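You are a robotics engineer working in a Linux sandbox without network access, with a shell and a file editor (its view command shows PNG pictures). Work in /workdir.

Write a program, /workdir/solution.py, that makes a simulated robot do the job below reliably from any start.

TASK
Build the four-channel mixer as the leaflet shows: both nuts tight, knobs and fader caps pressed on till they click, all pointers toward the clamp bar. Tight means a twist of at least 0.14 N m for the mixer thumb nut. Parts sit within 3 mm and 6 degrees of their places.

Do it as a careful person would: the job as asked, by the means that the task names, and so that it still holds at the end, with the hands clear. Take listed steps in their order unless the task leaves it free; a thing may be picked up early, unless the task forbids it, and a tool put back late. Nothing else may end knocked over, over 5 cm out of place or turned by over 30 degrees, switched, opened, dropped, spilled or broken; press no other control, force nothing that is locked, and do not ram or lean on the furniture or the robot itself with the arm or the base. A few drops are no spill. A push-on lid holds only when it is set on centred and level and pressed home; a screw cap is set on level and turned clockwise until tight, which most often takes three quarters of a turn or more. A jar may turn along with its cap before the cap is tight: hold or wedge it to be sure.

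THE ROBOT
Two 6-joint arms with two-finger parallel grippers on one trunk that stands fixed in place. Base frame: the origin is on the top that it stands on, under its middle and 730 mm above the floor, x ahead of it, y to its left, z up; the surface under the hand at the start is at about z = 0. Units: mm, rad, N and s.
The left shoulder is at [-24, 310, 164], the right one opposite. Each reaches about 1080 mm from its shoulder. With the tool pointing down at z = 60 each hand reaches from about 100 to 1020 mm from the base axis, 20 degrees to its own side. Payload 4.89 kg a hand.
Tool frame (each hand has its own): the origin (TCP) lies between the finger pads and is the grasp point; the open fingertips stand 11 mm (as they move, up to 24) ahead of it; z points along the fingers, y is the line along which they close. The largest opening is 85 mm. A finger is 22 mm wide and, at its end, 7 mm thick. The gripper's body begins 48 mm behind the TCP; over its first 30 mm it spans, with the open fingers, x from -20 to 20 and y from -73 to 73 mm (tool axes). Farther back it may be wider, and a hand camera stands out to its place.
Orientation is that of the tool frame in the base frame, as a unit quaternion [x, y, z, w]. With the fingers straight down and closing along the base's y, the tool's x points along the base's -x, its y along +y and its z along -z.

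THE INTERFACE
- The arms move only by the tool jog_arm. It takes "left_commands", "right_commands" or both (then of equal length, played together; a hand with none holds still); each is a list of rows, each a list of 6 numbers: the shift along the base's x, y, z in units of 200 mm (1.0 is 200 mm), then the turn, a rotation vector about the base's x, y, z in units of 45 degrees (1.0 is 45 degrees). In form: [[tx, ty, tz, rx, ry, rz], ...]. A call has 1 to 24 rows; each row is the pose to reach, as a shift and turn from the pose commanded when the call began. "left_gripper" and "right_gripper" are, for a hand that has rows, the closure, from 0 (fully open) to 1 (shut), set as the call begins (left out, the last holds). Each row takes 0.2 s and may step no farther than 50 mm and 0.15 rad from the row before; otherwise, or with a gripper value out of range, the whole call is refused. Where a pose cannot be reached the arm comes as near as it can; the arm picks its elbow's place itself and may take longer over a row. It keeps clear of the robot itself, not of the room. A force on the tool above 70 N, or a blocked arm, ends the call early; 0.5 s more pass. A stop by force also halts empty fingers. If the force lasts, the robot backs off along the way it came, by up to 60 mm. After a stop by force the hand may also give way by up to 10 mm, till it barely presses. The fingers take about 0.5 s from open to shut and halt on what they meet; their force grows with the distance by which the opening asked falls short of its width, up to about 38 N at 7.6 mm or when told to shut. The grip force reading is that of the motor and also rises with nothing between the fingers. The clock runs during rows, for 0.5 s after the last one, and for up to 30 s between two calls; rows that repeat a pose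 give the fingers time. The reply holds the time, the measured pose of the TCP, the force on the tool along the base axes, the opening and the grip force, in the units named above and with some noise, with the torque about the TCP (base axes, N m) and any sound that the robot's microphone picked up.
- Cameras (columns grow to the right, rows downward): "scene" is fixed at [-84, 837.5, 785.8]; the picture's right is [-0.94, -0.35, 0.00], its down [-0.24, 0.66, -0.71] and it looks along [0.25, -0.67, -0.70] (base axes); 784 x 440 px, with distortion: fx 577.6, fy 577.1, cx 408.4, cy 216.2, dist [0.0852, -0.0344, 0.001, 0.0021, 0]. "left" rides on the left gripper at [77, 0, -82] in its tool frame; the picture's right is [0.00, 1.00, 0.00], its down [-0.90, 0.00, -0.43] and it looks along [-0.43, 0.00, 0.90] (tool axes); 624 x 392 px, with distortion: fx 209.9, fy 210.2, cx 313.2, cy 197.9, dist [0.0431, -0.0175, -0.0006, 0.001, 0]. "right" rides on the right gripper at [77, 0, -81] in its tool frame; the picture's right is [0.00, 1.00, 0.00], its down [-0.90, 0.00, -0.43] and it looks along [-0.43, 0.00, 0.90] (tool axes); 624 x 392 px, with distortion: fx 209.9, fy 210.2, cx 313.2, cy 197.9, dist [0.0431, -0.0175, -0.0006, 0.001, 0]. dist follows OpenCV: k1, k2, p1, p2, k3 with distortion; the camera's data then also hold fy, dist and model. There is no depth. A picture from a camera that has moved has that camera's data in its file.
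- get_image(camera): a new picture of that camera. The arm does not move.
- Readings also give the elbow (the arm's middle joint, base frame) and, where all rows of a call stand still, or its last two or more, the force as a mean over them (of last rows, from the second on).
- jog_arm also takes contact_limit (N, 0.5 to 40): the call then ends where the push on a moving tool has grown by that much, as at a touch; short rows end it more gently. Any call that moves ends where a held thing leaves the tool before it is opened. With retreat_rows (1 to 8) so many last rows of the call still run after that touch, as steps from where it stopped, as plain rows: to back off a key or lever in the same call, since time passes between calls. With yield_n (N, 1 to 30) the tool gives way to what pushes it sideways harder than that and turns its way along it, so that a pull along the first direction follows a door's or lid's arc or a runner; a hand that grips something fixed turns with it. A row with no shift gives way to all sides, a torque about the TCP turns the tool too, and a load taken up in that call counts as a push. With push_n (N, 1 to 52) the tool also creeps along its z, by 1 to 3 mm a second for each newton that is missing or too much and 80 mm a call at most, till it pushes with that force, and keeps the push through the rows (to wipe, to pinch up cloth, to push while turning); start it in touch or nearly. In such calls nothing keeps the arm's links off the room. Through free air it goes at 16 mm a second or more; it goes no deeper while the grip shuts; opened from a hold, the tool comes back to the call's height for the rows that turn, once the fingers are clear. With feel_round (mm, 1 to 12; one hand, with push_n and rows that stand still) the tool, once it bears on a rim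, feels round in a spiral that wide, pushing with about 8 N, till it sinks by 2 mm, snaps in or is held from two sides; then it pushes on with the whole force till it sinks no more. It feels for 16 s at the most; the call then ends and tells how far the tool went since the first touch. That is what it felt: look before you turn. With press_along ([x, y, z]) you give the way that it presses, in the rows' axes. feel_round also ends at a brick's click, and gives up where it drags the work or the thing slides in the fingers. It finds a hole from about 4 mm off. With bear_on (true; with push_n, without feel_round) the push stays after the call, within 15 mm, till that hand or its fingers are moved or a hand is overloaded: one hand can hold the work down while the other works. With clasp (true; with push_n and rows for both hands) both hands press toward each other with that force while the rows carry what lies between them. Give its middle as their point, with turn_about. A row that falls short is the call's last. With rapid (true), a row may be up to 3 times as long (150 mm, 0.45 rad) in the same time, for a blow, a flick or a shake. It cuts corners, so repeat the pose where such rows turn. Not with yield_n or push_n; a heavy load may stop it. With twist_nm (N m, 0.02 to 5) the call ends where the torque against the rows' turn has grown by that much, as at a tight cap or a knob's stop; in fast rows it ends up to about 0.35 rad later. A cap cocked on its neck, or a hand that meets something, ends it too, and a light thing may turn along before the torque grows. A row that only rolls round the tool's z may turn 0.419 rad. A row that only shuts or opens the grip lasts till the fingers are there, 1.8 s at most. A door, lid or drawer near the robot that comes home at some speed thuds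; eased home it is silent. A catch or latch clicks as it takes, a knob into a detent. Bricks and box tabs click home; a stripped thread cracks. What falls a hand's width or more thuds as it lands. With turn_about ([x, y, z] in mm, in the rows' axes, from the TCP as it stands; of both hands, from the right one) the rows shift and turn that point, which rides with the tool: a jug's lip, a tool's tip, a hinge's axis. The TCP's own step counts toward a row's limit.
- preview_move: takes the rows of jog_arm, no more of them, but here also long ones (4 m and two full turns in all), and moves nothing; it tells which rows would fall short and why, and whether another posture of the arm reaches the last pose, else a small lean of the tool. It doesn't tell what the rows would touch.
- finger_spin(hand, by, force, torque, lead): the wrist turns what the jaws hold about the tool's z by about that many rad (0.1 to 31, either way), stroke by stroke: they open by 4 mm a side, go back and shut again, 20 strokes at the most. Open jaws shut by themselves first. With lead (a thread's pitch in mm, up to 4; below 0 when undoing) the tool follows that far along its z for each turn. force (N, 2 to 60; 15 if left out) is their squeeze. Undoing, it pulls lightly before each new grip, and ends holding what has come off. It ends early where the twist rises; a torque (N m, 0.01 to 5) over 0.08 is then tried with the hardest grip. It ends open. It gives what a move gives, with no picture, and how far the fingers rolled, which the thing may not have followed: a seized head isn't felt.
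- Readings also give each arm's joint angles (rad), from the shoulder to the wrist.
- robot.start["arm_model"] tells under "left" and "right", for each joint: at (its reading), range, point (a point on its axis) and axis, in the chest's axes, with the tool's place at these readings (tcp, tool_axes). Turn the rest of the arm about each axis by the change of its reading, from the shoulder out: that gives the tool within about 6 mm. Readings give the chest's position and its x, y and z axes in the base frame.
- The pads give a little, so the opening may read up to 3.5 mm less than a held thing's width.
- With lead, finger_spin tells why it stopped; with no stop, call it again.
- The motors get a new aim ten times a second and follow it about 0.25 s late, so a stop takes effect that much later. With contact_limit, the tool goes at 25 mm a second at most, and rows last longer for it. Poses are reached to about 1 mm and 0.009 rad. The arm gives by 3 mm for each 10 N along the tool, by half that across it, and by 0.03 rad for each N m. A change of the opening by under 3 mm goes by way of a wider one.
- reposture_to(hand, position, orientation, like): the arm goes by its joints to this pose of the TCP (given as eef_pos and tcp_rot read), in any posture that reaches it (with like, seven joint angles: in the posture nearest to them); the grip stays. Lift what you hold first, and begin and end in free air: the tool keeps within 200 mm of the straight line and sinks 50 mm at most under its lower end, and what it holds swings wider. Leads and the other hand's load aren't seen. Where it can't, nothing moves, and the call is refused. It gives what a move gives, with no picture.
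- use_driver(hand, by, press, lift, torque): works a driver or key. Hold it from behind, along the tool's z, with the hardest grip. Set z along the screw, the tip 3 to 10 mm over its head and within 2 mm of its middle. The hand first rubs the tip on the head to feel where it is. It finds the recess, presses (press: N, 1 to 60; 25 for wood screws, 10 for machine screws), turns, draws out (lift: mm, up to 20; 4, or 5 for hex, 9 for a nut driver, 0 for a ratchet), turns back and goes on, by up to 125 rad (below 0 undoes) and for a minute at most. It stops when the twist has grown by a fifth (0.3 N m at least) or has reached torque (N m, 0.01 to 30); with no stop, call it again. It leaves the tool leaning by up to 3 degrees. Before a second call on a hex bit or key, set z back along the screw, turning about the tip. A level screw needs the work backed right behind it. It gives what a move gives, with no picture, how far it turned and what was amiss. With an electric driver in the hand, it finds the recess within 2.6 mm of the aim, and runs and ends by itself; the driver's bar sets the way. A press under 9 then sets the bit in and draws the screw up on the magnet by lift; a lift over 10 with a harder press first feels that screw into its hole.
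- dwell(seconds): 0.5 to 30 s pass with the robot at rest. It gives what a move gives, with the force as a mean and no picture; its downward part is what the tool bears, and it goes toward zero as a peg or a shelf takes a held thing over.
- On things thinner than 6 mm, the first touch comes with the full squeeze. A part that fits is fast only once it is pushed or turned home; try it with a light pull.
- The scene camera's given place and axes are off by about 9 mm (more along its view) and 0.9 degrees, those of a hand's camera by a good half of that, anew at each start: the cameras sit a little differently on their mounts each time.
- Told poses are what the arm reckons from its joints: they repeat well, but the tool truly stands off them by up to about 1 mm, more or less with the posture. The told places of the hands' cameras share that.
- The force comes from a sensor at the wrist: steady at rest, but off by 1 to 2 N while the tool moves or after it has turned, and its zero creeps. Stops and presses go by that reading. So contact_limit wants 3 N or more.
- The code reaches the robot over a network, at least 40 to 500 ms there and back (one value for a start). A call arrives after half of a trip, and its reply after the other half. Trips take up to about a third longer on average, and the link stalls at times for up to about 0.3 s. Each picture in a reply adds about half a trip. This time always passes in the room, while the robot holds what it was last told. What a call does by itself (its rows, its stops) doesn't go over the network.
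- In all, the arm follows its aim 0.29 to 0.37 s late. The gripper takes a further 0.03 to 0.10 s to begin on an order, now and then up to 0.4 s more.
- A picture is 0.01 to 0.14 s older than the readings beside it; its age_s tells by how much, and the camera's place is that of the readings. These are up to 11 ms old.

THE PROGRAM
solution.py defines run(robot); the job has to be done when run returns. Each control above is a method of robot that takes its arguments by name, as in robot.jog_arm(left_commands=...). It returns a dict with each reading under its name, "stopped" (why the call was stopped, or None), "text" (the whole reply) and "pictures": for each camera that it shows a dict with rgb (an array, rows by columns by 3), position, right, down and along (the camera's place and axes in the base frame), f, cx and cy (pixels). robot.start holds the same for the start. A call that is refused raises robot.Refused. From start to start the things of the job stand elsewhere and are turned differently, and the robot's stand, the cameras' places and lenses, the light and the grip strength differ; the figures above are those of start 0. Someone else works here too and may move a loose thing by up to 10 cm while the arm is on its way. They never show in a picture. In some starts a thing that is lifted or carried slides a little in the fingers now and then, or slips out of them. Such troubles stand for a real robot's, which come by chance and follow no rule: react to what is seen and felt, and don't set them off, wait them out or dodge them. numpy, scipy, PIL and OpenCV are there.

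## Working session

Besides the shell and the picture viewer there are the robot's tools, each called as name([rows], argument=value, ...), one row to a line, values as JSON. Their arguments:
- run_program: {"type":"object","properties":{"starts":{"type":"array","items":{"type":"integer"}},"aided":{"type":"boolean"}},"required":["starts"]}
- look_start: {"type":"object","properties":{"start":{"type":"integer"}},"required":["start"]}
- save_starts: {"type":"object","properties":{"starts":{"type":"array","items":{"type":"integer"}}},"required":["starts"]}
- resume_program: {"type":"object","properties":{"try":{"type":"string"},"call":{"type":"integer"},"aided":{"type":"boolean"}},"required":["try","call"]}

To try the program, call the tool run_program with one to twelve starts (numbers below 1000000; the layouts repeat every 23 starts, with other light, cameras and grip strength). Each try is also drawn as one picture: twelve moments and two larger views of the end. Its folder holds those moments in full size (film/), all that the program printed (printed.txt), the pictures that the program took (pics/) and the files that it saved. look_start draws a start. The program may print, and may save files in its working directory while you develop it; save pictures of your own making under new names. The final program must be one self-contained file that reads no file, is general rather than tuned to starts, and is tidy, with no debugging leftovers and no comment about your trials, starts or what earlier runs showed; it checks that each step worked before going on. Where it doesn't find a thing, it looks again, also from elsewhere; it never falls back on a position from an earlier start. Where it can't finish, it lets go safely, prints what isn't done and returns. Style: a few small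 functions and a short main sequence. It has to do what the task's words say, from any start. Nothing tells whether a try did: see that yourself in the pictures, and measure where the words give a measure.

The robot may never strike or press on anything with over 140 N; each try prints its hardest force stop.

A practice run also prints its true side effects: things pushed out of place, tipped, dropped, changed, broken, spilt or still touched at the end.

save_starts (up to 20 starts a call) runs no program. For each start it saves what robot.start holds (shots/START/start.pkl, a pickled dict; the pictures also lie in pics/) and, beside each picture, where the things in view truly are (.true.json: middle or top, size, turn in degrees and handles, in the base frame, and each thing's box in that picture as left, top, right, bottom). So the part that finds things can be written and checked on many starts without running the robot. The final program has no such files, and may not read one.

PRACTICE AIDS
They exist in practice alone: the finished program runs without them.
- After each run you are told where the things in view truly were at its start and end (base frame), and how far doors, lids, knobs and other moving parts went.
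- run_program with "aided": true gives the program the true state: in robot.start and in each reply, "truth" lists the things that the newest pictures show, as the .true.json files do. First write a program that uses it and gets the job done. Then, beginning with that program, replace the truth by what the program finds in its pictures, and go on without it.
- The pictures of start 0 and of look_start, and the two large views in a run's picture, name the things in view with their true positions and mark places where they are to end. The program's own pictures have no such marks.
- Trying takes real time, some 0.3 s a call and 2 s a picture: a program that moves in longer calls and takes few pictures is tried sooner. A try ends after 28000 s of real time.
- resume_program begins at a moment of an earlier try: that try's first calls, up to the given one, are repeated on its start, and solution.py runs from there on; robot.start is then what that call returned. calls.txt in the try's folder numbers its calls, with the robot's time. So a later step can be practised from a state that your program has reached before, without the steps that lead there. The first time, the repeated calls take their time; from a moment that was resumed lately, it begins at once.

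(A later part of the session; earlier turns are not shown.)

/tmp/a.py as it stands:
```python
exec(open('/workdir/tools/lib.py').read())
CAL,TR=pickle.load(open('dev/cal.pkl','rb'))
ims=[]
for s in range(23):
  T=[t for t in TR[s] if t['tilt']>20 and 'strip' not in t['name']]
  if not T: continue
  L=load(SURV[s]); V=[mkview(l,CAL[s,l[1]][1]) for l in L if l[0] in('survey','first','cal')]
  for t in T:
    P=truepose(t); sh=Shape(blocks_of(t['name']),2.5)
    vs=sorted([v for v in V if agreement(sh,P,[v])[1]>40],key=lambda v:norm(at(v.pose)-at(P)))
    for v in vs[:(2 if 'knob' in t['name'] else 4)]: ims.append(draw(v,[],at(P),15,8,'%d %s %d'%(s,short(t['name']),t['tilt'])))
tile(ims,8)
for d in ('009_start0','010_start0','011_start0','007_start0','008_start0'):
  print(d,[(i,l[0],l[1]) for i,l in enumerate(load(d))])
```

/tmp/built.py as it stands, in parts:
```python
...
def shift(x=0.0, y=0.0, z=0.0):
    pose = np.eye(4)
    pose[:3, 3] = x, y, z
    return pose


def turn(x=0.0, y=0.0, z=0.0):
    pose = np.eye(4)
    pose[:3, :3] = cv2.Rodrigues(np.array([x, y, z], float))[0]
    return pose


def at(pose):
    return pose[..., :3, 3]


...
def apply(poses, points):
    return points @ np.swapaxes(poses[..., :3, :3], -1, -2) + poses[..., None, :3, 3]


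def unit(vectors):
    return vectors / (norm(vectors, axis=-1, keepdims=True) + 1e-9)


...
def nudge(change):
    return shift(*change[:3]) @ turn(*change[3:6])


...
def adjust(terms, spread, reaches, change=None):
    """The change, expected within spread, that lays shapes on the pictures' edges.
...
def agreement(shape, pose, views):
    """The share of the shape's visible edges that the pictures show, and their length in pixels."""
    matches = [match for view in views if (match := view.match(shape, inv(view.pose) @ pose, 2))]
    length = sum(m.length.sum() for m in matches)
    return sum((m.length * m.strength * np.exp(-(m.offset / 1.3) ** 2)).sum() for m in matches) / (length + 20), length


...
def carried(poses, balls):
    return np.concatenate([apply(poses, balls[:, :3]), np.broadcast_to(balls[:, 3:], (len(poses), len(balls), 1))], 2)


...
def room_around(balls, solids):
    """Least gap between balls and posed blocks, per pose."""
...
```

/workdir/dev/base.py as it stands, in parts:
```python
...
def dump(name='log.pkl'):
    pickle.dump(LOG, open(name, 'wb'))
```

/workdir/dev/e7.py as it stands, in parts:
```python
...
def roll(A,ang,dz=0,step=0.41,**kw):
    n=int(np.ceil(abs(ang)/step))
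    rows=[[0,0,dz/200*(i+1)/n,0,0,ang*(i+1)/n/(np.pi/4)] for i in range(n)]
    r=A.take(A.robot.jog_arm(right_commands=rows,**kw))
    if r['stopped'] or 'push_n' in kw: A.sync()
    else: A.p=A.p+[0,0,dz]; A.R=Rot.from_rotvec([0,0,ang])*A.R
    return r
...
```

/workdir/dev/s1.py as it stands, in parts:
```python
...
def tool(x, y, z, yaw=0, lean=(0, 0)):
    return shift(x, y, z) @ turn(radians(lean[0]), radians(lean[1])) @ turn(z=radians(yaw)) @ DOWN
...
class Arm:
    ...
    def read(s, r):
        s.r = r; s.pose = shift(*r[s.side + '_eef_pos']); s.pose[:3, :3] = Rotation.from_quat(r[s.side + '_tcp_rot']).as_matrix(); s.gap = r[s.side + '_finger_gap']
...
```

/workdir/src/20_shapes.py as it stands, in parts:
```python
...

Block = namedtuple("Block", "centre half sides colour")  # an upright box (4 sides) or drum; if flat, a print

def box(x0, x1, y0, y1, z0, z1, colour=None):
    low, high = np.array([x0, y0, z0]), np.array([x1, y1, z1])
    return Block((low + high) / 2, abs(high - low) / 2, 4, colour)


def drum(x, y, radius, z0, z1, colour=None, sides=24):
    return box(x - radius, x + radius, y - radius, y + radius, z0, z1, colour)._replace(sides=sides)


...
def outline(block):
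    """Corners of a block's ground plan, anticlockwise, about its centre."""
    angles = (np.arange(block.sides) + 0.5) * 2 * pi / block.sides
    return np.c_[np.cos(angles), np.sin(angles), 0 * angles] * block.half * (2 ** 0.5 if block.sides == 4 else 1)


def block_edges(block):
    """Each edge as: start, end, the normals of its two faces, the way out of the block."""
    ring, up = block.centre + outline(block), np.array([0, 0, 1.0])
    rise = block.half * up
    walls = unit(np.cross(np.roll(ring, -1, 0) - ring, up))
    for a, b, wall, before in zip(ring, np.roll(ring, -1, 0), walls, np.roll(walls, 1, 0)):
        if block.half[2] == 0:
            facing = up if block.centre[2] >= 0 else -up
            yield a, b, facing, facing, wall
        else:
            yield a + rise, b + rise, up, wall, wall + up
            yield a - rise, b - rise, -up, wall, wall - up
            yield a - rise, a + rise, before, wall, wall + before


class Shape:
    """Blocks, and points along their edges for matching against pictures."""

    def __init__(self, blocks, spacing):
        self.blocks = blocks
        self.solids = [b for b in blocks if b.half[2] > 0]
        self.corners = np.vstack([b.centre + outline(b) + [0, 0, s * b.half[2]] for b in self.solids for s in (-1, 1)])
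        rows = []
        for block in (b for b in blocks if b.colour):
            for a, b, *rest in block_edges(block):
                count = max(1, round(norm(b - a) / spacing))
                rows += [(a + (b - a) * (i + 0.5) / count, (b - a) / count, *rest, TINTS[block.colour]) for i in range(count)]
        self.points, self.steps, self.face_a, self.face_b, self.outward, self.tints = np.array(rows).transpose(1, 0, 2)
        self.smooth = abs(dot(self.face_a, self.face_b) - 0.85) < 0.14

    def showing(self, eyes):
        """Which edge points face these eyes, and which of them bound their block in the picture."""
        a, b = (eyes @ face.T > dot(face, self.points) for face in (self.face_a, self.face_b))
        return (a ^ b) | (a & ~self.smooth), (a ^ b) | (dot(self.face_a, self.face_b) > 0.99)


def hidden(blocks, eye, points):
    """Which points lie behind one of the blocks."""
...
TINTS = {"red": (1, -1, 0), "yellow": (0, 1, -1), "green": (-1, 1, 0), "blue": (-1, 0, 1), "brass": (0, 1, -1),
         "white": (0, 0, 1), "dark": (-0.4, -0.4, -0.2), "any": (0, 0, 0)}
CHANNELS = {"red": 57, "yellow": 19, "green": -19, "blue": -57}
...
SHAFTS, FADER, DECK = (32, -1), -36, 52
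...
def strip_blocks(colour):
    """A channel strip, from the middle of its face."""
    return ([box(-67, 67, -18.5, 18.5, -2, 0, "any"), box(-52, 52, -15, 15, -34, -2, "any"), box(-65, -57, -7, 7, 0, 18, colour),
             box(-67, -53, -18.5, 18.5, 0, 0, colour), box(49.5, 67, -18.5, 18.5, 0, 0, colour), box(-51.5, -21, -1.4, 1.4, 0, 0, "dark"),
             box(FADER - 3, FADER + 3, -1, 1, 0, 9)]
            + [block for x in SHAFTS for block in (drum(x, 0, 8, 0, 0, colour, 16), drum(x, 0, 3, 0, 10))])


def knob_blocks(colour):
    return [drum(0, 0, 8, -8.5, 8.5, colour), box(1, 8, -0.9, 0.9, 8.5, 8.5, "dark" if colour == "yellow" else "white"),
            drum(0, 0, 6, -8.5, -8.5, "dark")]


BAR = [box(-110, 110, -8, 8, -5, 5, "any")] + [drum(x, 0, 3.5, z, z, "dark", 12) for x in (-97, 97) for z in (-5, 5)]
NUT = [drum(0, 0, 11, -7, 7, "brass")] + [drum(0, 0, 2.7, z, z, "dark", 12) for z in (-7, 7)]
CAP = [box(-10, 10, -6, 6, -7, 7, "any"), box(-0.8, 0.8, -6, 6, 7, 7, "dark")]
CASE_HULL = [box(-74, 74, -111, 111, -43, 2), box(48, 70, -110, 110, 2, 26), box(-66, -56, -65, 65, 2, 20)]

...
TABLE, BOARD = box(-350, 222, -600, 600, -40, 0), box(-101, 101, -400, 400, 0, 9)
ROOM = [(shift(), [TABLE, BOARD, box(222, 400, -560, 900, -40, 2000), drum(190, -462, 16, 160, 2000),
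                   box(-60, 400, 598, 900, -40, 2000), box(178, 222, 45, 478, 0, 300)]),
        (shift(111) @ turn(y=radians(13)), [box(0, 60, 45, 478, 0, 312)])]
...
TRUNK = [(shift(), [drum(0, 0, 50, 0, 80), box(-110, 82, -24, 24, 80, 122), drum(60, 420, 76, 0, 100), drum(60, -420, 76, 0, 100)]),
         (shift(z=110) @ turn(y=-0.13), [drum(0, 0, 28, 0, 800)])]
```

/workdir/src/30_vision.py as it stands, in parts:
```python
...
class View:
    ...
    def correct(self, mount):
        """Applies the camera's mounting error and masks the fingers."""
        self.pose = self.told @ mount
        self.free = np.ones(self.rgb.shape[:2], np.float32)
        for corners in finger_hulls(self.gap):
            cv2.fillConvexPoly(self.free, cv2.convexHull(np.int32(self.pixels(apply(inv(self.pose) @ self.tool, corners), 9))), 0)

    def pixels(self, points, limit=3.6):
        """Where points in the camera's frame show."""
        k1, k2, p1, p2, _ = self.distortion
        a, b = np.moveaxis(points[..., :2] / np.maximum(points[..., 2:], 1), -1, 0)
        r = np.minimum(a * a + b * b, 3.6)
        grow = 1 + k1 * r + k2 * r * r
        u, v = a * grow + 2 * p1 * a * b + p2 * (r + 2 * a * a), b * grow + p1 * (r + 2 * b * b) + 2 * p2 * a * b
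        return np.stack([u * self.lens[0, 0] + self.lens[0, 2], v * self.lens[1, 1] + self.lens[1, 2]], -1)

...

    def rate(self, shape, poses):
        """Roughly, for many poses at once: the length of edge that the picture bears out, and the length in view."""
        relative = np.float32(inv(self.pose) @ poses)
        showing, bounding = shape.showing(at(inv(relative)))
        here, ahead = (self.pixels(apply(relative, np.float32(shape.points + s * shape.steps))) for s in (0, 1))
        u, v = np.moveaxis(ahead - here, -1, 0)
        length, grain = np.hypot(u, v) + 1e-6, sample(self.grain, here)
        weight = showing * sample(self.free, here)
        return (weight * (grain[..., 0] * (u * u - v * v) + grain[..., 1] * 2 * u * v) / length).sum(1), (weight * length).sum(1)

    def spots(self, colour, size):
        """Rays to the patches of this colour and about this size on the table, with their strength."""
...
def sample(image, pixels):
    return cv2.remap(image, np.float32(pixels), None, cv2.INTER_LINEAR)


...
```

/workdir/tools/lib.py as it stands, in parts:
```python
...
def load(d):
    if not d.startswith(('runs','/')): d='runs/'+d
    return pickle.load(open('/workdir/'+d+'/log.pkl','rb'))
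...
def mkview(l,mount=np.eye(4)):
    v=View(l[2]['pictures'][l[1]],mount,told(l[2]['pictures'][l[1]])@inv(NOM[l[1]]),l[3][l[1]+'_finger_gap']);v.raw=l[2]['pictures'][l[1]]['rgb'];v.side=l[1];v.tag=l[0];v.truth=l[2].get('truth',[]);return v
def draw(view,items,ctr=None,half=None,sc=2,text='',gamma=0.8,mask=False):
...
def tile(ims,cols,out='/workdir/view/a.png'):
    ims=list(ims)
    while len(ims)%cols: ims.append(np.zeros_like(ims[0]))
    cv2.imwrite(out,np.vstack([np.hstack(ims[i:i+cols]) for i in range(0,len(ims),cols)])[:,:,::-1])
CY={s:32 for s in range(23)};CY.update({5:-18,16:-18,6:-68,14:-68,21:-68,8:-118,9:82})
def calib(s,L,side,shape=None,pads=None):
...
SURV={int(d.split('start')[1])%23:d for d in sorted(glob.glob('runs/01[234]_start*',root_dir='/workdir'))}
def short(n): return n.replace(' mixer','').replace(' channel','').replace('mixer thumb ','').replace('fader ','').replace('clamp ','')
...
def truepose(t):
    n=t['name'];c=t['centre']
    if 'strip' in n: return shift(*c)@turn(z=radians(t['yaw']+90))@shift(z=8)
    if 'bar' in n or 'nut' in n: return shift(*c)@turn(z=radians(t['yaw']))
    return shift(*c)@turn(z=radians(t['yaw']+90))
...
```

View /workdir/view/a.png

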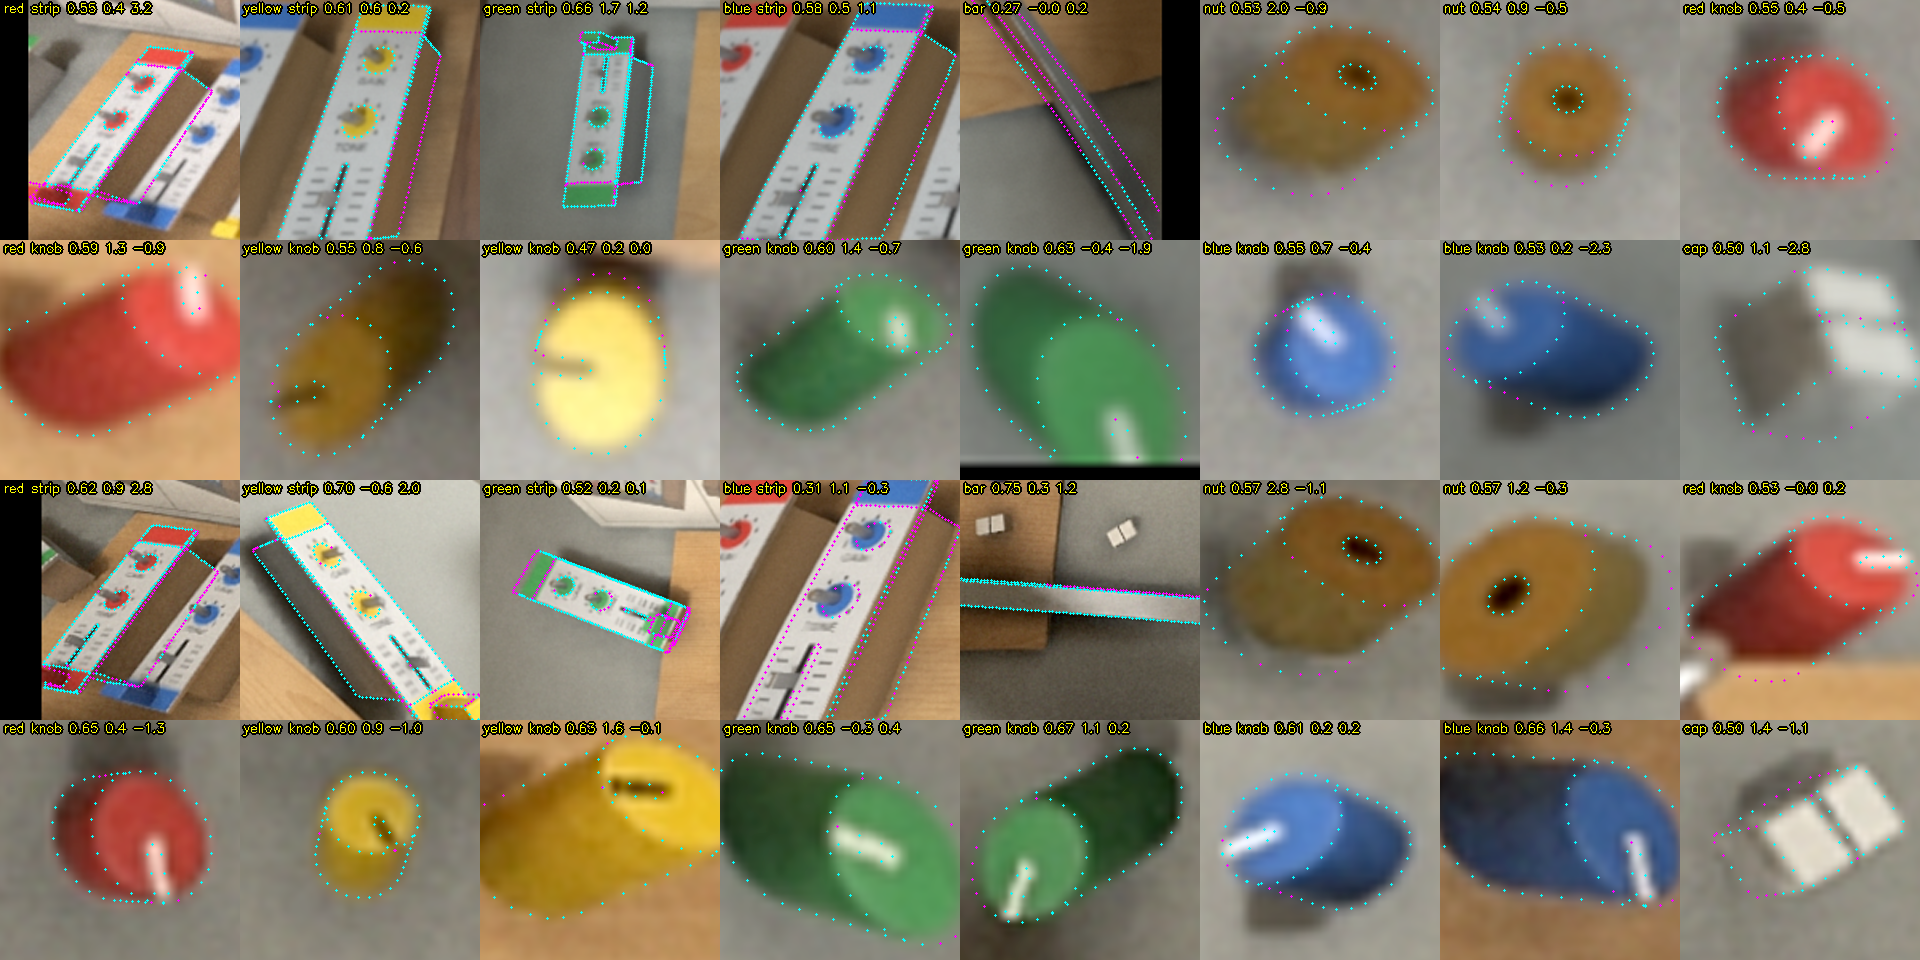

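```bash
cd /workdir; sed -i "s/t\['tilt'\]>20/t.get('tilt',0)>20/" /tmp/a.py; python /tmp/a.py | cut -c1-600
```

```text
009_start0 [(0, 'nut hover', 'right'), (1, 'nut held', 'right'), (2, 'nut over', 'right')]
010_start0 [(0, 'find', 'right'), (1, 'nut hover', 'right'), (2, 'nut held', 'right'), (3, 'nut over', 'right'), (4, 'nut on', 'right'), (5, 'turn', 'right'), (6, 'turn', 'right'), (7, 'turn', 'right'), (8, 'spin', 'right'), (9, 'spin', 'right'), (10, 'spin', 'right')]
011_start0 [(0, 'find', 'right'), (1, 'nut hover', 'right'), (2, 'nut held', 'right'), (3, 'turn', 'right'), (4, 'turn', 'right'), (5, 'turn', 'right'), (6, 'spin', 'right'), (7, 'spin', 'right'), (8, 'find', 'right'), (9, 'knob hover', 'right'), (10, 'knob held', 'right'), (11, 'knob over', 'right'), (12, 'knob on', 'right'), (13, 'knob pushed', 'right'), (14, 'knob after', 'right'), (15, 'find', 'right'), (16, 'knob hover', 'right'), (17, 'knob held', 'right'), (18, 'knob over', 'right'), (19, 'knob on', 'right'), (20, 'knob pushed', 'right'), (21, 'knob after', 'right')]
007_start0 [(0, 'blue hover', 'left'), (1, 'blue held', 'left'), (2, 'pre', 'left'), (3, 'post', 'left'), (4, 'bar in', 'right'), (5, 'bar after', 'right'), (6, 'nut hover', 'right'), (7, 'nut held', 'right'), (8, 'nut over', 'right'), (9, 'nut on', 'right'), (10, 'spin', 'right'), (11, 'knob hover', 'right'), (12, 'knob held', 'right'), (13, 'knob over', 'right'), (14, 'knob on', 'right'), (15, 'knob pushed', 'right'), (16, 'knob after', 'right'), (17, 'cap hover', 'right'), (18, 'cap held', 'right'), (19, 'cap over', 'right'), (20, 'cap on', 'right'), (21, 'cap pushed', 'right'), (22, 'cap a
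008_start0 [(0, 'b', 'left'), (1, 'blue hover', 'left'), (2, 'blue held', 'left'), (3, 'pre', 'left'), (4, 'post', 'left'), (5, 'bar over', 'right'), (6, 'bar in', 'right'), (7, 'bar after', 'right'), (8, 'nut hover', 'right'), (9, 'nut held', 'right'), (10, 'nut over', 'right'), (11, 'nut on', 'right'), (12, 'turn', 'right'), (13, 'turn', 'right'), (14, 'turn', 'right'), (15, 'spin', 'right')]
```

View /workdir/view/a.png

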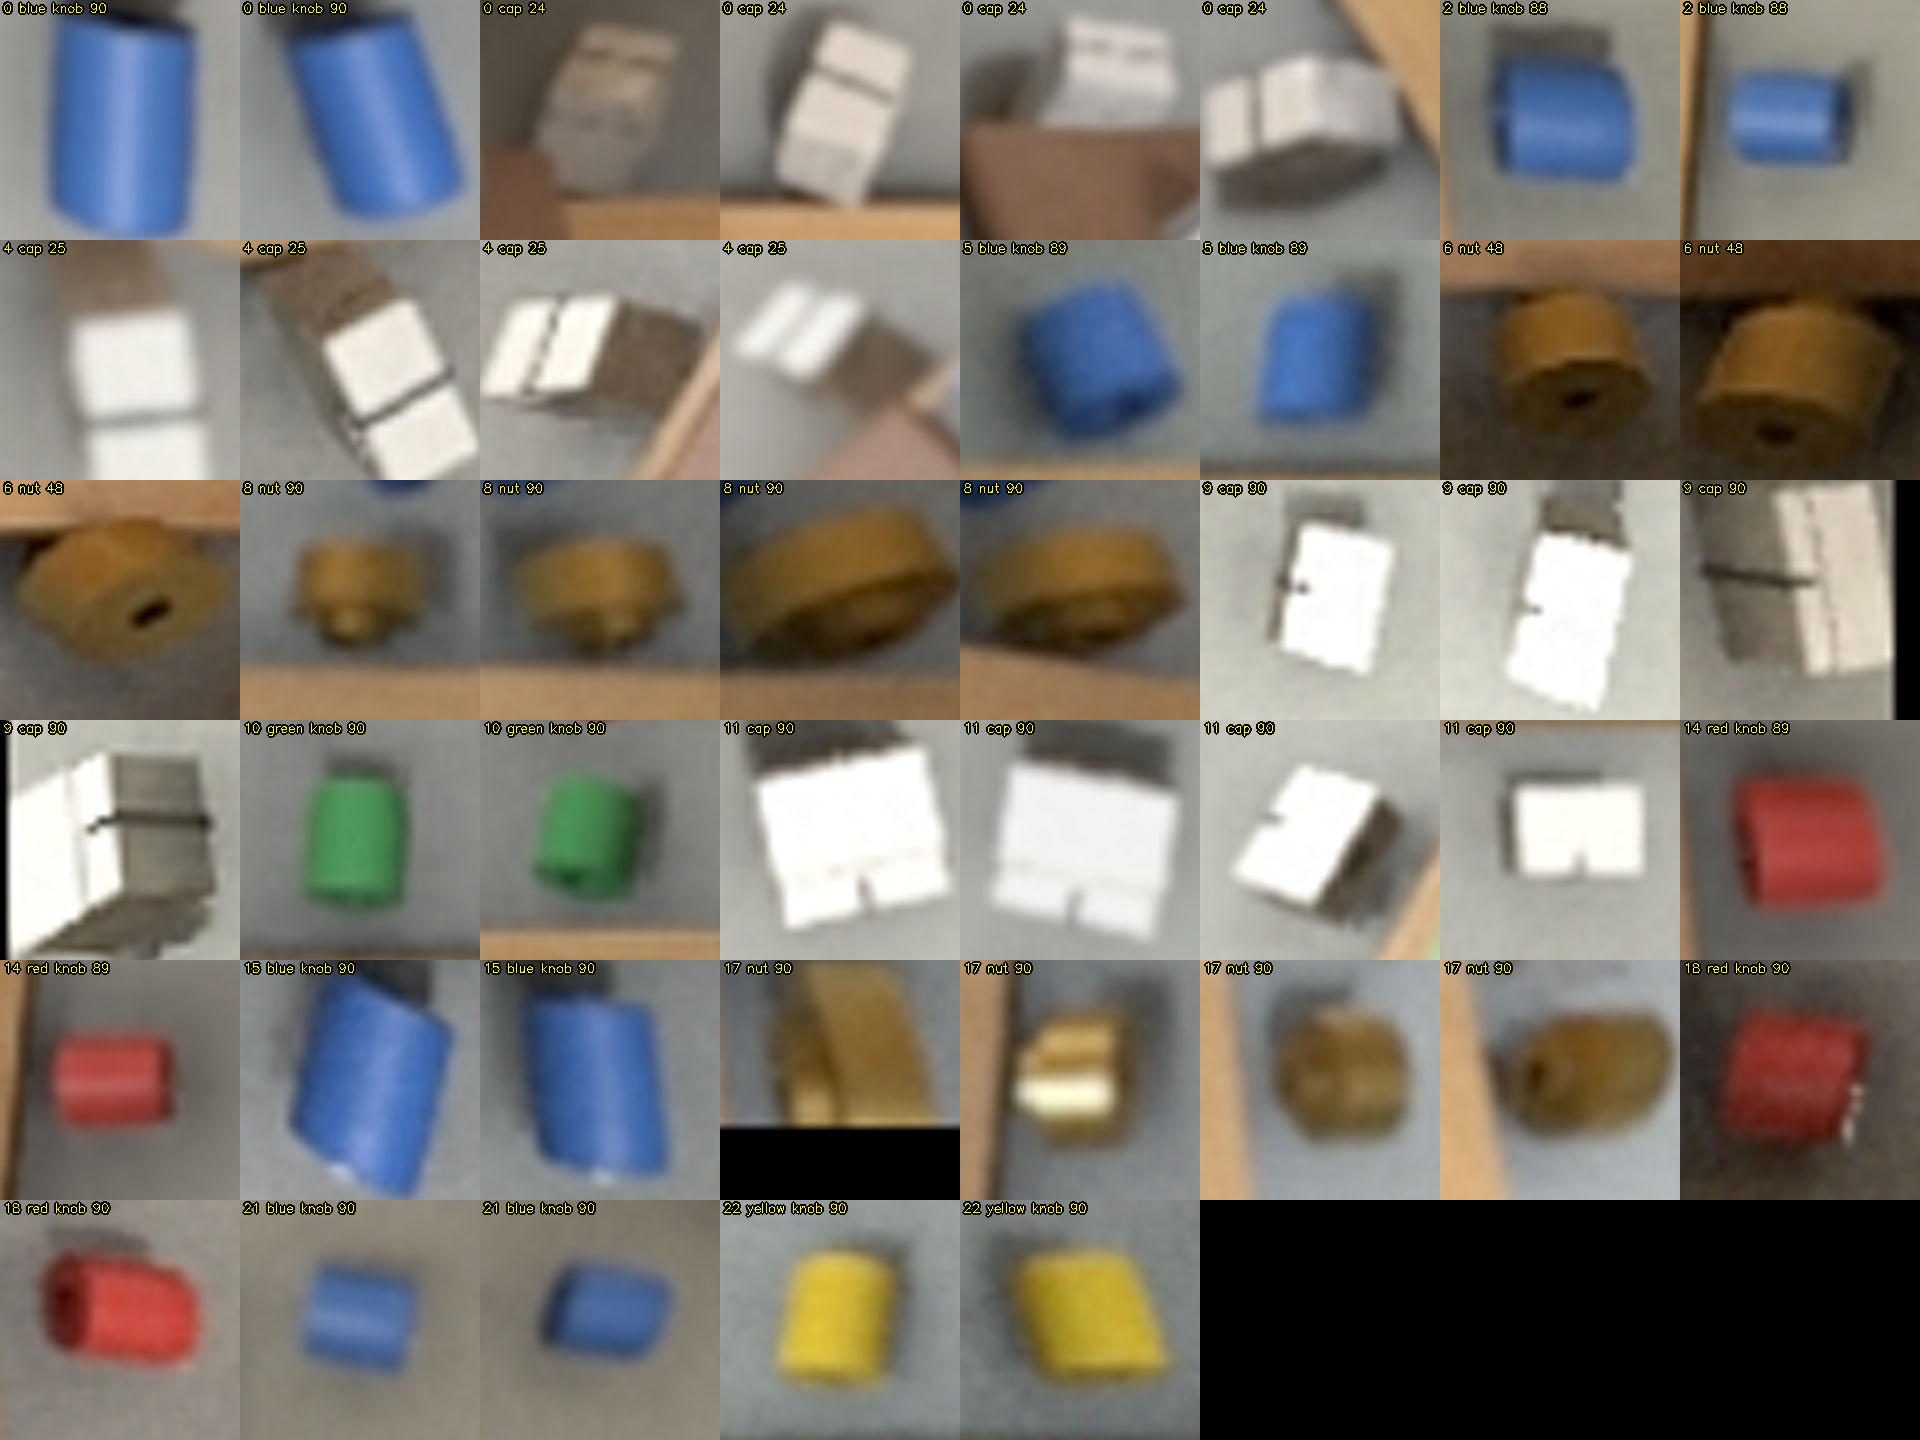

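```bash
cd /workdir; python - <<'E'
import re
p='src/20_shapes.py';s=open(p).read()
s=s.replace('''Block = namedtuple("Block", "centre half sides colour")  # an upright box (4 sides) or drum; if flat, a print''','''Block = namedtuple("Block", "centre half colour sides taper", defaults=(4, 1))  # an upright box or drum; if flat, a print''')
s=s.replace("abs(high - low) / 2, 4, colour)","abs(high - low) / 2, colour)")
s=s.replace('''def drum(x, y, radius, z0, z1, colour=None, sides=24):
    return box(x - radius, x + radius, y - radius, y + radius, z0, z1, colour)._replace(sides=sides)''','''def drum(x, y, radius, z0, z1, colour=None, sides=24, taper=1):
    return box(x - radius, x + radius, y - radius, y + radius, z0, z1, colour)._replace(sides=sides, taper=taper)''')
a=s.index('    ring, up = block.centre + outline(block)');b=s.index('class Shape')
s=s[:a]+'''    ring, up = outline(block), np.array([0, 0, 1.0])
    foot, top = block.centre - block.half * up + ring, block.centre + block.half * up + ring * block.taper
    walls = unit(np.cross(ring - np.roll(ring, 1, 0), up))
    for i, wall in enumerate(walls):
        if block.half[2] == 0:
            facing = up if block.centre[2] >= 0 else -up
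            yield top[i - 1], top[i], facing, facing, wall
        else:
            yield top[i - 1], top[i], up, wall, wall + up
            yield foot[i - 1], foot[i], -up, wall, wall - up
            yield foot[i - 1], top[i - 1], walls[i - 1], wall, wall + walls[i - 1]


'''+s[b:]
open(p,'w').write(s)
E
cat > /tmp/a.py <<'E'
exec(open('/workdir/tools/lib.py').read())
PADS=Shape([box(-8.2,8.2,s*0.52,s*6.05,-12.2,24.3,'any') for s in(-1,1)],1)
L0=load('012_start0');M={s:calib(0,L0,s,pads=PADS)[1] for s in('left','right')}
pickle.dump(M,open('dev/m0.pkl','wb'))
ims=[]
for d,ii in(('007_start0',(6,7,11,12,17,18,16,22)),('011_start0',(1,2,9,10,16,17,14,21))):
  L=load(d)
  for i in ii:
    v=mkview(L[i],M[L[i][1]]); k=v.tag.split()[0]
    t=min([t for t in v.truth if k in t['name']],key=lambda t:norm(np.array(t['centre'])-at(v.tool)))
    ims.append(draw(v,[],t['centre'],30,6,v.tag))
tile(ims,4)
E
python /tmp/a.py
```

```text
(no output)
```

View /workdir/view/a.png

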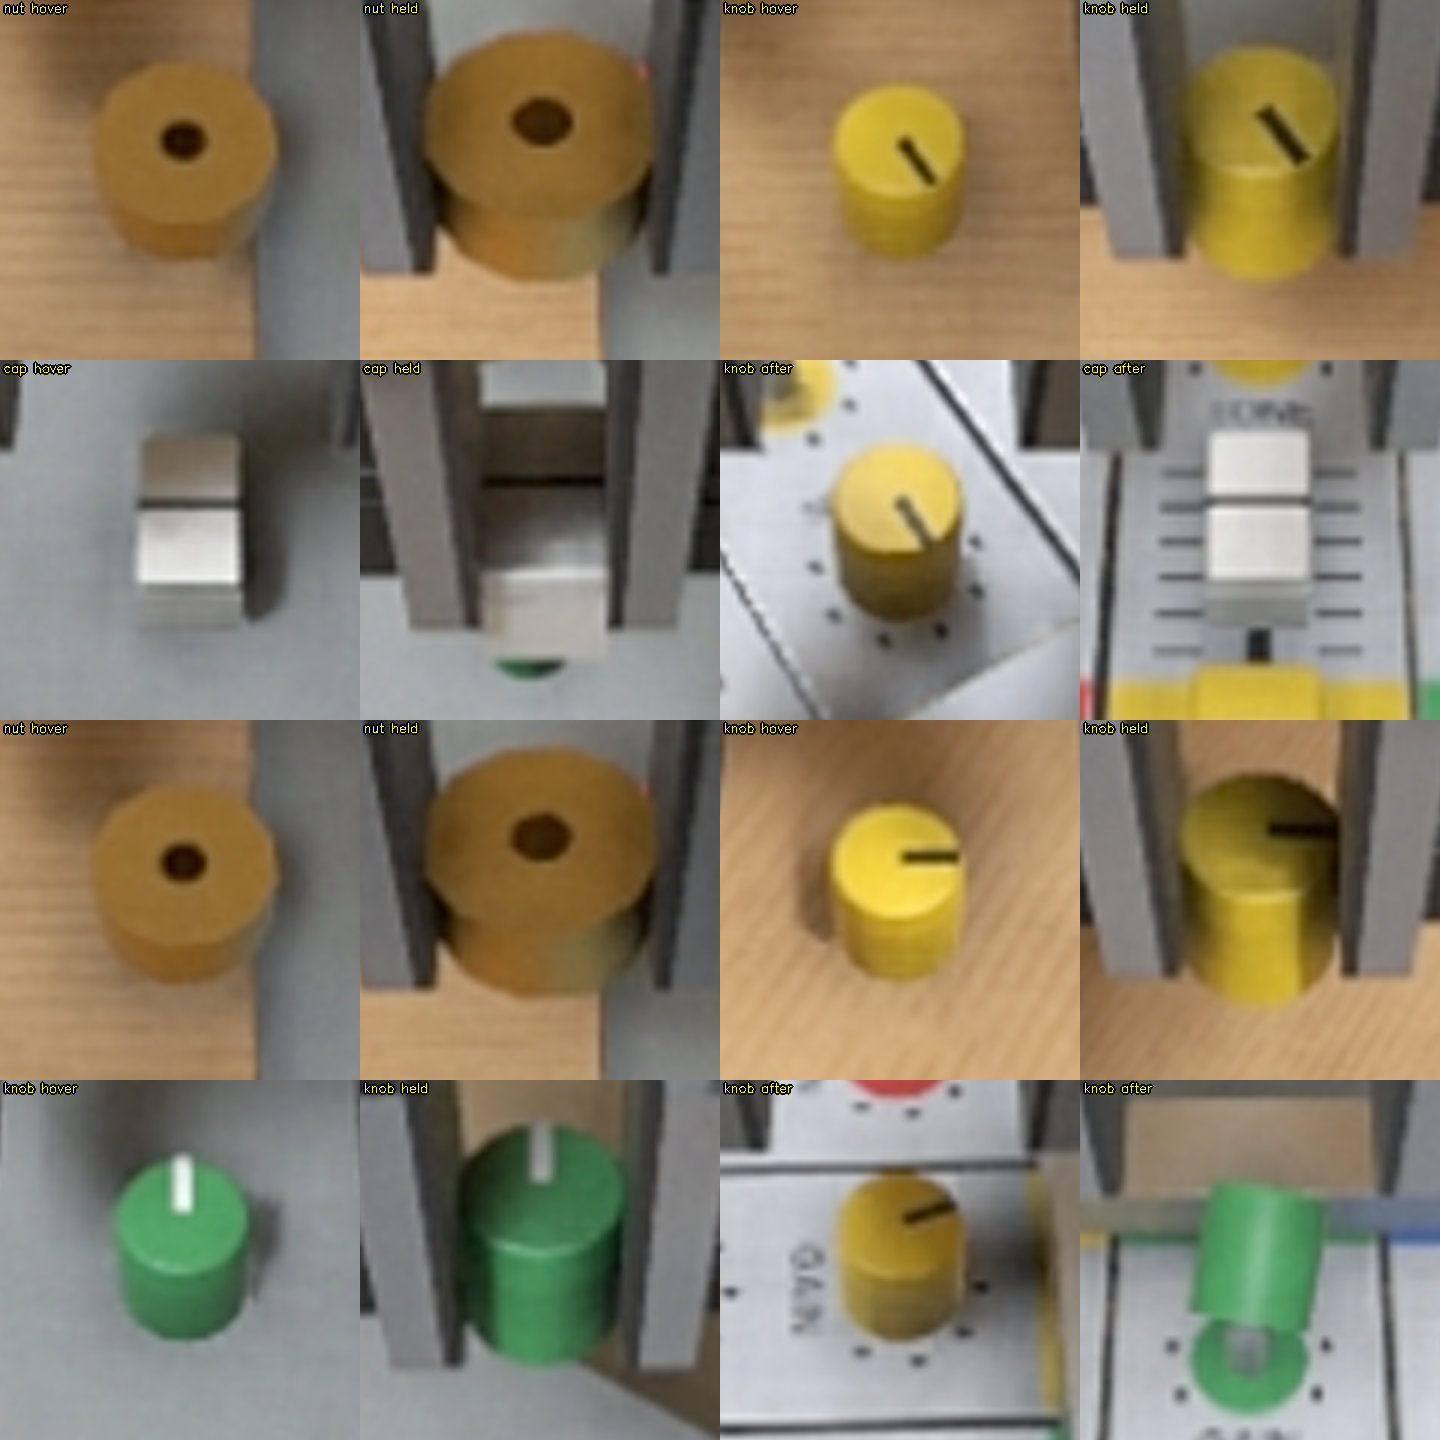

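```bash
cd /workdir; cat > /tmp/a.py <<'E'
exec(open('/workdir/tools/lib.py').read())
from scipy.optimize import minimize
M=pickle.load(open('dev/m0.pkl','rb'))
D={'nut':[],'knob':[],'cap':[]}
for d,ii in(('007_start0',(6,7,11,12,17,18,16,22)),('011_start0',(1,2,9,10,16,17,14))):
  L=load(d)
  for i in ii:
    v=mkview(L[i],M[L[i][1]]); k=v.tag.split()[0]
    t=min([t for t in v.truth if k in t['name']],key=lambda t:norm(np.array(t['centre'])-at(v.tool)))
    D[k].append(([v],truepose(t),t['name'].split()[0]))
def kn(p,c): return [drum(0,0,p[0],-8.5,p[2],c,taper=p[1]/p[0]),box(p[3],p[4],-p[5],p[5],p[2]+p[6],p[2]+p[6],'dark' if c=='yellow' else 'white')]
def nu(p,c): return [drum(0,0,p[0],p[1],7,'brass'),drum(0,0,p[2],7,7,'dark',12)]
def ca(p,c): return [box(-p[0],p[0],-p[1],p[1],-7,p[2],'any'),box(-p[3],p[3],-p[1],p[1],p[2],p[2],'dark')]
for k,f,p0 in(('knob',kn,[8,7.3,8.3,1,7.5,.9,.1]),('nut',nu,[10.8,-4,2.7]),('cap',ca,[10,6,7,.7])):
  def sc(p,pr=False):
    tot=0
    for V,P,c in D[k]:
      sh=Shape(f(p,c),1)
      ch=adjust([(v,sh,lambda v,c:inv(v.pose)@P@nudge(c)) for v in V],[2,2,.01,.001,.001,.05],(4,3,2,2));Q=P@nudge(ch);a=agreement(sh,Q,V)[0];tot+=a
      if pr: print('   ',V[0].tag,(V[0].tool[:3,:3].T@(at(Q)-at(P)))[:2],np.degrees(ch[5]).round(1),round(a,2))
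    return -tot/len(D[k])
  p0=np.array(p0,float)
  r=minimize(sc,p0,method='Nelder-Mead',options=dict(maxfev=150,initial_simplex=np.vstack([p0,p0+0.3*np.eye(len(p0))])));print(k,r.x,r.fun);sc(r.x,True)
E
time python /tmp/a.py
```

```text
knob [8.01 7.6  8.26 0.75 7.4  0.85 0.77] -0.6701687331758066
    knob hover [-0.88  0.02] 0.4 0.7
    knob held [-1.83 -0.13] 0.4 0.62
    knob after [-1.19  0.34] -1.0 0.7
    knob hover [-0.74  0.25] -0.4 0.72
    knob held [-1.11  0.11] -0.7 0.61
    knob hover [-1.13 -0.28] -0.6 0.71
    knob held [-1.51 -0.17] -0.4 0.64
    knob after [-0.42 -0.09] 0.0 0.65
nut [10.94 -3.13  2.77] -0.6882830932964009
    nut hover [-1.44 -0.45] 0.1 0.68
    nut held [-1.27 -0.27] 0.3 0.7
    nut hover [-1.08 -0.42] 0.0 0.7
    nut held [-1.73 -0.19] 0.1 0.67
cap [9.55 5.8  7.82 0.72] -0.6617091161867368
    cap hover [-0.31 -1.06] 0.1 0.63
    cap held [-0.61  0.01] 0.4 0.71
    cap after [-0.91  0.11] 0.0 0.65
real	0m31.120s
user	0m30.084s
sys	0m0.185s
```

```bash
cd /workdir; python - <<'E'
p='src/20_shapes.py';s=open(p).read()
a=s.index('def knob_blocks');b=s.index('CASE_HULL')
s=s[:a]+'''def knob_blocks(colour):
    return [drum(0, 0, 8, -8.5, 8.2, colour, taper=0.94), drum(0, 0, 3.3, -8.5, -8.5, "dark", 12),
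            box(0.7, 7.5, -0.85, 0.85, 8.7, 8.7, "dark" if colour == "yellow" else "white")]


BAR = [box(-110, 110, -8, 8, -5, 5, "any")] + [drum(x, 0, 3.5, z, z, "dark", 12) for x in (-97, 97) for z in (-5, 5)]
NUT = [drum(0, 0, 10.9, -3, 7, "brass"), drum(0, 0, 5.5, -7, -3, "any")] + [drum(0, 0, 2.7, z, z, "dark", 12) for z in (-7, 7)]
CAP = [box(-10, 10, -6, 6, -7, 7, "any"), box(-0.7, 0.7, -6, 6, 7, 7, "dark")]
'''+s[b:]
s=s.replace('"white": (0, 0, 1)','"white": (0.4, 0.3, 0.3)')
open(p,'w').write(s)
E
cat > src/35_find.py <<'E'


# ---------------------------------------------------------------- finding parts

class Kind:
    """A sort of part: how it looks and the ways it can lie."""

    def __init__(self, name, blocks, colour, spot, anchors, tipped):
        self.name, self.colour, self.spot = name, colour, spot
        self.radius = max(blocks[0].half)
        self.shape, self.sketch = Shape(blocks, 1 + self.radius / 40), Shape(blocks, 2.5 + self.radius / 10)
        self.rests = []  # for each way to lie: poses on the ground, and where each has its patch of colour
        for attitudes in [[np.eye(4)]] + tipped:
            poses = np.array([shift(z=-apply(attitude, self.shape.corners)[:, 2].min()) @ turn(z=yaw) @ attitude for attitude in attitudes
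                              for yaw in np.linspace(0, 2 * pi, int(16 + self.radius), endpoint=False)])
            self.rests.append((np.repeat(poses, len(anchors), 0), apply(poses, np.array(anchors, float)).reshape(-1, 3)))


def floor(supports, points):
    """Height of the highest support under each point."""
    height = np.full(len(points), -999.0)
    for pose, blocks in supports:
        for block in blocks:
            over = (abs(apply(inv(pose), points) - block.centre) < block.half)[:, :2].all(1)
            height[over] = np.maximum(height[over], at(pose)[2] + block.centre[2] + block.half[2])
    return height


def rating(shape, poses, views):
    borne, length = np.sum([view.rate(shape, poses) for view in views], 0)
    return borne / (length + 0.5 * length.max() + 20)


def climb(shape, pose, views, spread):
    """Random search near a pose for one that the pictures bear out better."""
    random = np.random.default_rng(0)
    for scale in (1, 0.7, 0.5, 0.3):
        changes = random.normal(size=(40 * np.count_nonzero(spread), 6)) * spread * scale
        poses = np.repeat(pose[None], len(changes), 0)
        poses[1:, :3, :3] = Rotation.from_rotvec(changes[1:, 3:]).as_matrix() @ pose[:3, :3]
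        poses[1:, :3, 3] += changes[1:, :3]
        pose = poses[rating(shape, poses, views).argmax()]
    return pose


def fit(shape, pose, views, spread, reaches=(4, 3, 2, 2)):
    """The pose near the given one, within spread along and about the base's axes, that matches the pictures."""
    def moved(change):
        return shift(*at(pose)) @ nudge(change) @ shift(*-at(pose)) @ pose

    return moved(adjust([(view, shape, lambda v, change: inv(v.pose) @ moved(change)) for view in views], np.add(spread, 1e-4), reaches))


def witnesses(views, point, solids):
    """The nearest views that show a point."""
    clear = [view for view in views if view.shows(point, solids)]
    return sorted(clear, key=lambda view: norm(at(view.pose) - point))[:3]


def explain(kind, view, ray, views, supports, solids):
    """The best score and pose of a part that has its patch of colour on this ray."""
    eye, options = at(view.pose), []
    for index, (rests, anchors) in enumerate(kind.rests):
        for ground in (0, 9, DECK + 2):
            patches = eye + np.outer(ground + anchors[:, 2] - eye[2], ray / ray[2])
            poses = rests.copy()
            poses[:, :3, 3] += patches - anchors
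            poses = poses[abs(floor(supports, at(poses)) - ground) < 3]
            poses = poses[room_around(carried(poses, np.array([[0, 0, 0, 3]])), solids) > 0]
            if len(poses) and view.shows(patches[0], solids):
                seen = witnesses(views, patches[0], solids)
                ratings = rating(kind.sketch, poses, [view])
                poses = poses[np.argsort(-ratings)[:40]]
                ratings = rating(kind.sketch, poses, seen)
                options.append((ratings.max(), index, poses[ratings.argmax()], seen))
    results = [(0, None)]
    level, free = np.array([2.5, 2.5, 0, 0, 0, 2.5 / kind.radius]), np.array([2.5, 2.5, 2.5, 0.15, 0.15, 2.5 / kind.radius])
    for _, index, pose, seen in sorted(options, key=lambda option: -option[0])[:4]:
        for spread, handicap in ((level, 0), (free, 0.06)):
            pose = climb(kind.sketch, pose, seen, spread)
            fitted = fit(kind.shape, pose, seen, spread)
            results.append((agreement(kind.shape, fitted, seen)[0] - handicap - 0.02 * (index > 0), fitted, index, handicap, _, rating(kind.sketch, pose[None], seen)[0], seen))
    return sorted(results, key=lambda result: -result[0])


ON_SIDE, OVER = [turn(x=pi / 2)], [turn(x=pi)]
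STRIPS = {colour: Kind(f"{colour} strip", strip_blocks(colour), colour, 20, [(58, 0, 0), (-60, 0, 8)], [[turn(x=s * 1.46) for s in (-1, 1)]]) for colour in CHANNELS}
KNOBS = {colour: Kind(f"{colour} knob", knob_blocks(colour), colour, 16, [(0, 0, 0)], [[turn(x=pi / 2) @ turn(z=(k + 0.5) * pi / 4) for k in range(8)], OVER]) for colour in CHANNELS}
BARS = Kind("bar", BAR, "dark", 6, [(97, 0, 5)], [])
NUTS = Kind("nut", NUT, "brass", 20, [(0, 0, 2)], [ON_SIDE, OVER])
CAPS = Kind("cap", CAP, "white", 16, [(0, 0, 7), (0, 6, 0)], [ON_SIDE, OVER])
E
python - <<'E'
p='/workdir/src/30_vision.py';s=open(p).read()
s=s.replace('''    def rate(self''','''    def shows(self, point, solids):
        local = apply(inv(self.pose), point[None])
        inside = local[0, 2] > 0.5 * norm(local[0, :2]) and sample(self.free, self.pixels(local)[None])[0, 0] > 0.99
        return inside and not any(hidden(blocks, at(inv(pose) @ self.pose), apply(inv(pose), point[None]))[0] for pose, blocks in solids)

    def rate(self''')
s=s.replace("def pixels(self, points, limit=3.6)","def pixels(self, points)").replace("corners), 9)))","corners))))")
open(p,'w').write(s)
E
cat > /tmp/a.py <<'E'
exec(open('/workdir/tools/lib.py').read())
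CAL,TR=pickle.load(open('dev/cal.pkl','rb'))
import collections
st=collections.defaultdict(list);fs=collections.defaultdict(list)
for s in range(23):
  L=load(SURV[s]); V=[mkview(l,CAL[s,l[1]][1]) for l in L if l[0] in('survey',)]
  bench=shift(293,CY[s]); S=TRUNK+[(bench@p,b) for p,b in ROOM]+[(bench@shift(z=52),CASE_HULL[:1])]
  S+=[(truepose(t),[box(-70,70,-22,22,-34,10)]) for t in TR[s] if 'strip' in t['name']]
  for K in [*KNOBS.values(),BARS,NUTS,CAPS]:
    tp=[truepose(t) for t in TR[s] if short(t['name'])==K.name]
    tp=[at(P@shift(x,0,5)) for P in tp for x in(-97,97)] if K is BARS else [at(P) for P in tp]
    best=[0]*len(tp);f=[]
    for v in V:
      for q,ray in v.spots(K.colour,K.spot):
        p=at(v.pose)+ray*(14-at(v.pose)[2])/ray[2]
        d=[norm(np.cross(t-at(v.pose),ray)) for t in tp]
        if d and min(d)<8: i=np.argmin(d);best[i]=max(best[i],q);continue
        if floor([(bench,[TABLE])],p[None])[0]<-1 or not v.shows(p,S): continue
        f.append(q)
    st[K.name]+=[(b,s) for b in best];fs[K.name].append(np.array(f))
for k in st:
  print(k,[(round(float(a),2),b) for a,b in sorted(st[k])[:6]],'false per layout >.08,.15,.25,.4',[round(np.mean([(f>t).sum() for f in fs[k]]),1) for t in(.08,.15,.25,.4)])
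E
time python /tmp/a.py
```

```text
red knob [(0.51, 22), (0.52, 9), (0.54, 8), (0.55, 2), (0.56, 5), (0.56, 11)] false per layout >.08,.15,.25,.4 [np.float64(0.1), np.float64(0.1), np.float64(0.0), np.float64(0.0)]
yellow knob [(0.78, 1), (0.9, 14), (0.91, 15), (0.91, 4), (0.92, 9), (0.93, 3)] false per layout >.08,.15,.25,.4 [np.float64(121.0), np.float64(72.3), np.float64(33.0), np.float64(12.1)]
green knob [(0.39, 4), (0.4, 4), (0.4, 16), (0.41, 17), (0.42, 17), (0.42, 7)] false per layout >.08,.15,.25,.4 [np.float64(0.0), np.float64(0.0), np.float64(0.0), np.float64(0.0)]
blue knob [(0.24, 18), (0.27, 21), (0.28, 18), (0.29, 12), (0.29, 11), (0.3, 11)] false per layout >.08,.15,.25,.4 [np.float64(0.0), np.float64(0.0), np.float64(0.0), np.float64(0.0)]
bar [(0.56, 16), (0.59, 11), (0.59, 16), (0.6, 11), (0.61, 21), (0.62, 14)] false per layout >.08,.15,.25,.4 [np.float64(704.7), np.float64(502.2), np.float64(283.3), np.float64(109.5)]
nut [(0.43, 0), (0.44, 10), (0.45, 16), (0.46, 13), (0.48, 4), (0.49, 0)] false per layout >.08,.15,.25,.4 [np.float64(107.9), np.float64(71.3), np.float64(31.7), np.float64(10.5)]
cap [(0.28, 16), (0.38, 1), (0.39, 17), (0.4, 22), (0.43, 0), (0.43, 13)] false per layout >.08,.15,.25,.4 [np.float64(264.3), np.float64(124.0), np.float64(74.2), np.float64(38.7)]
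real	1m54.353s
user	1m48.462s
sys	0m1.347s
```

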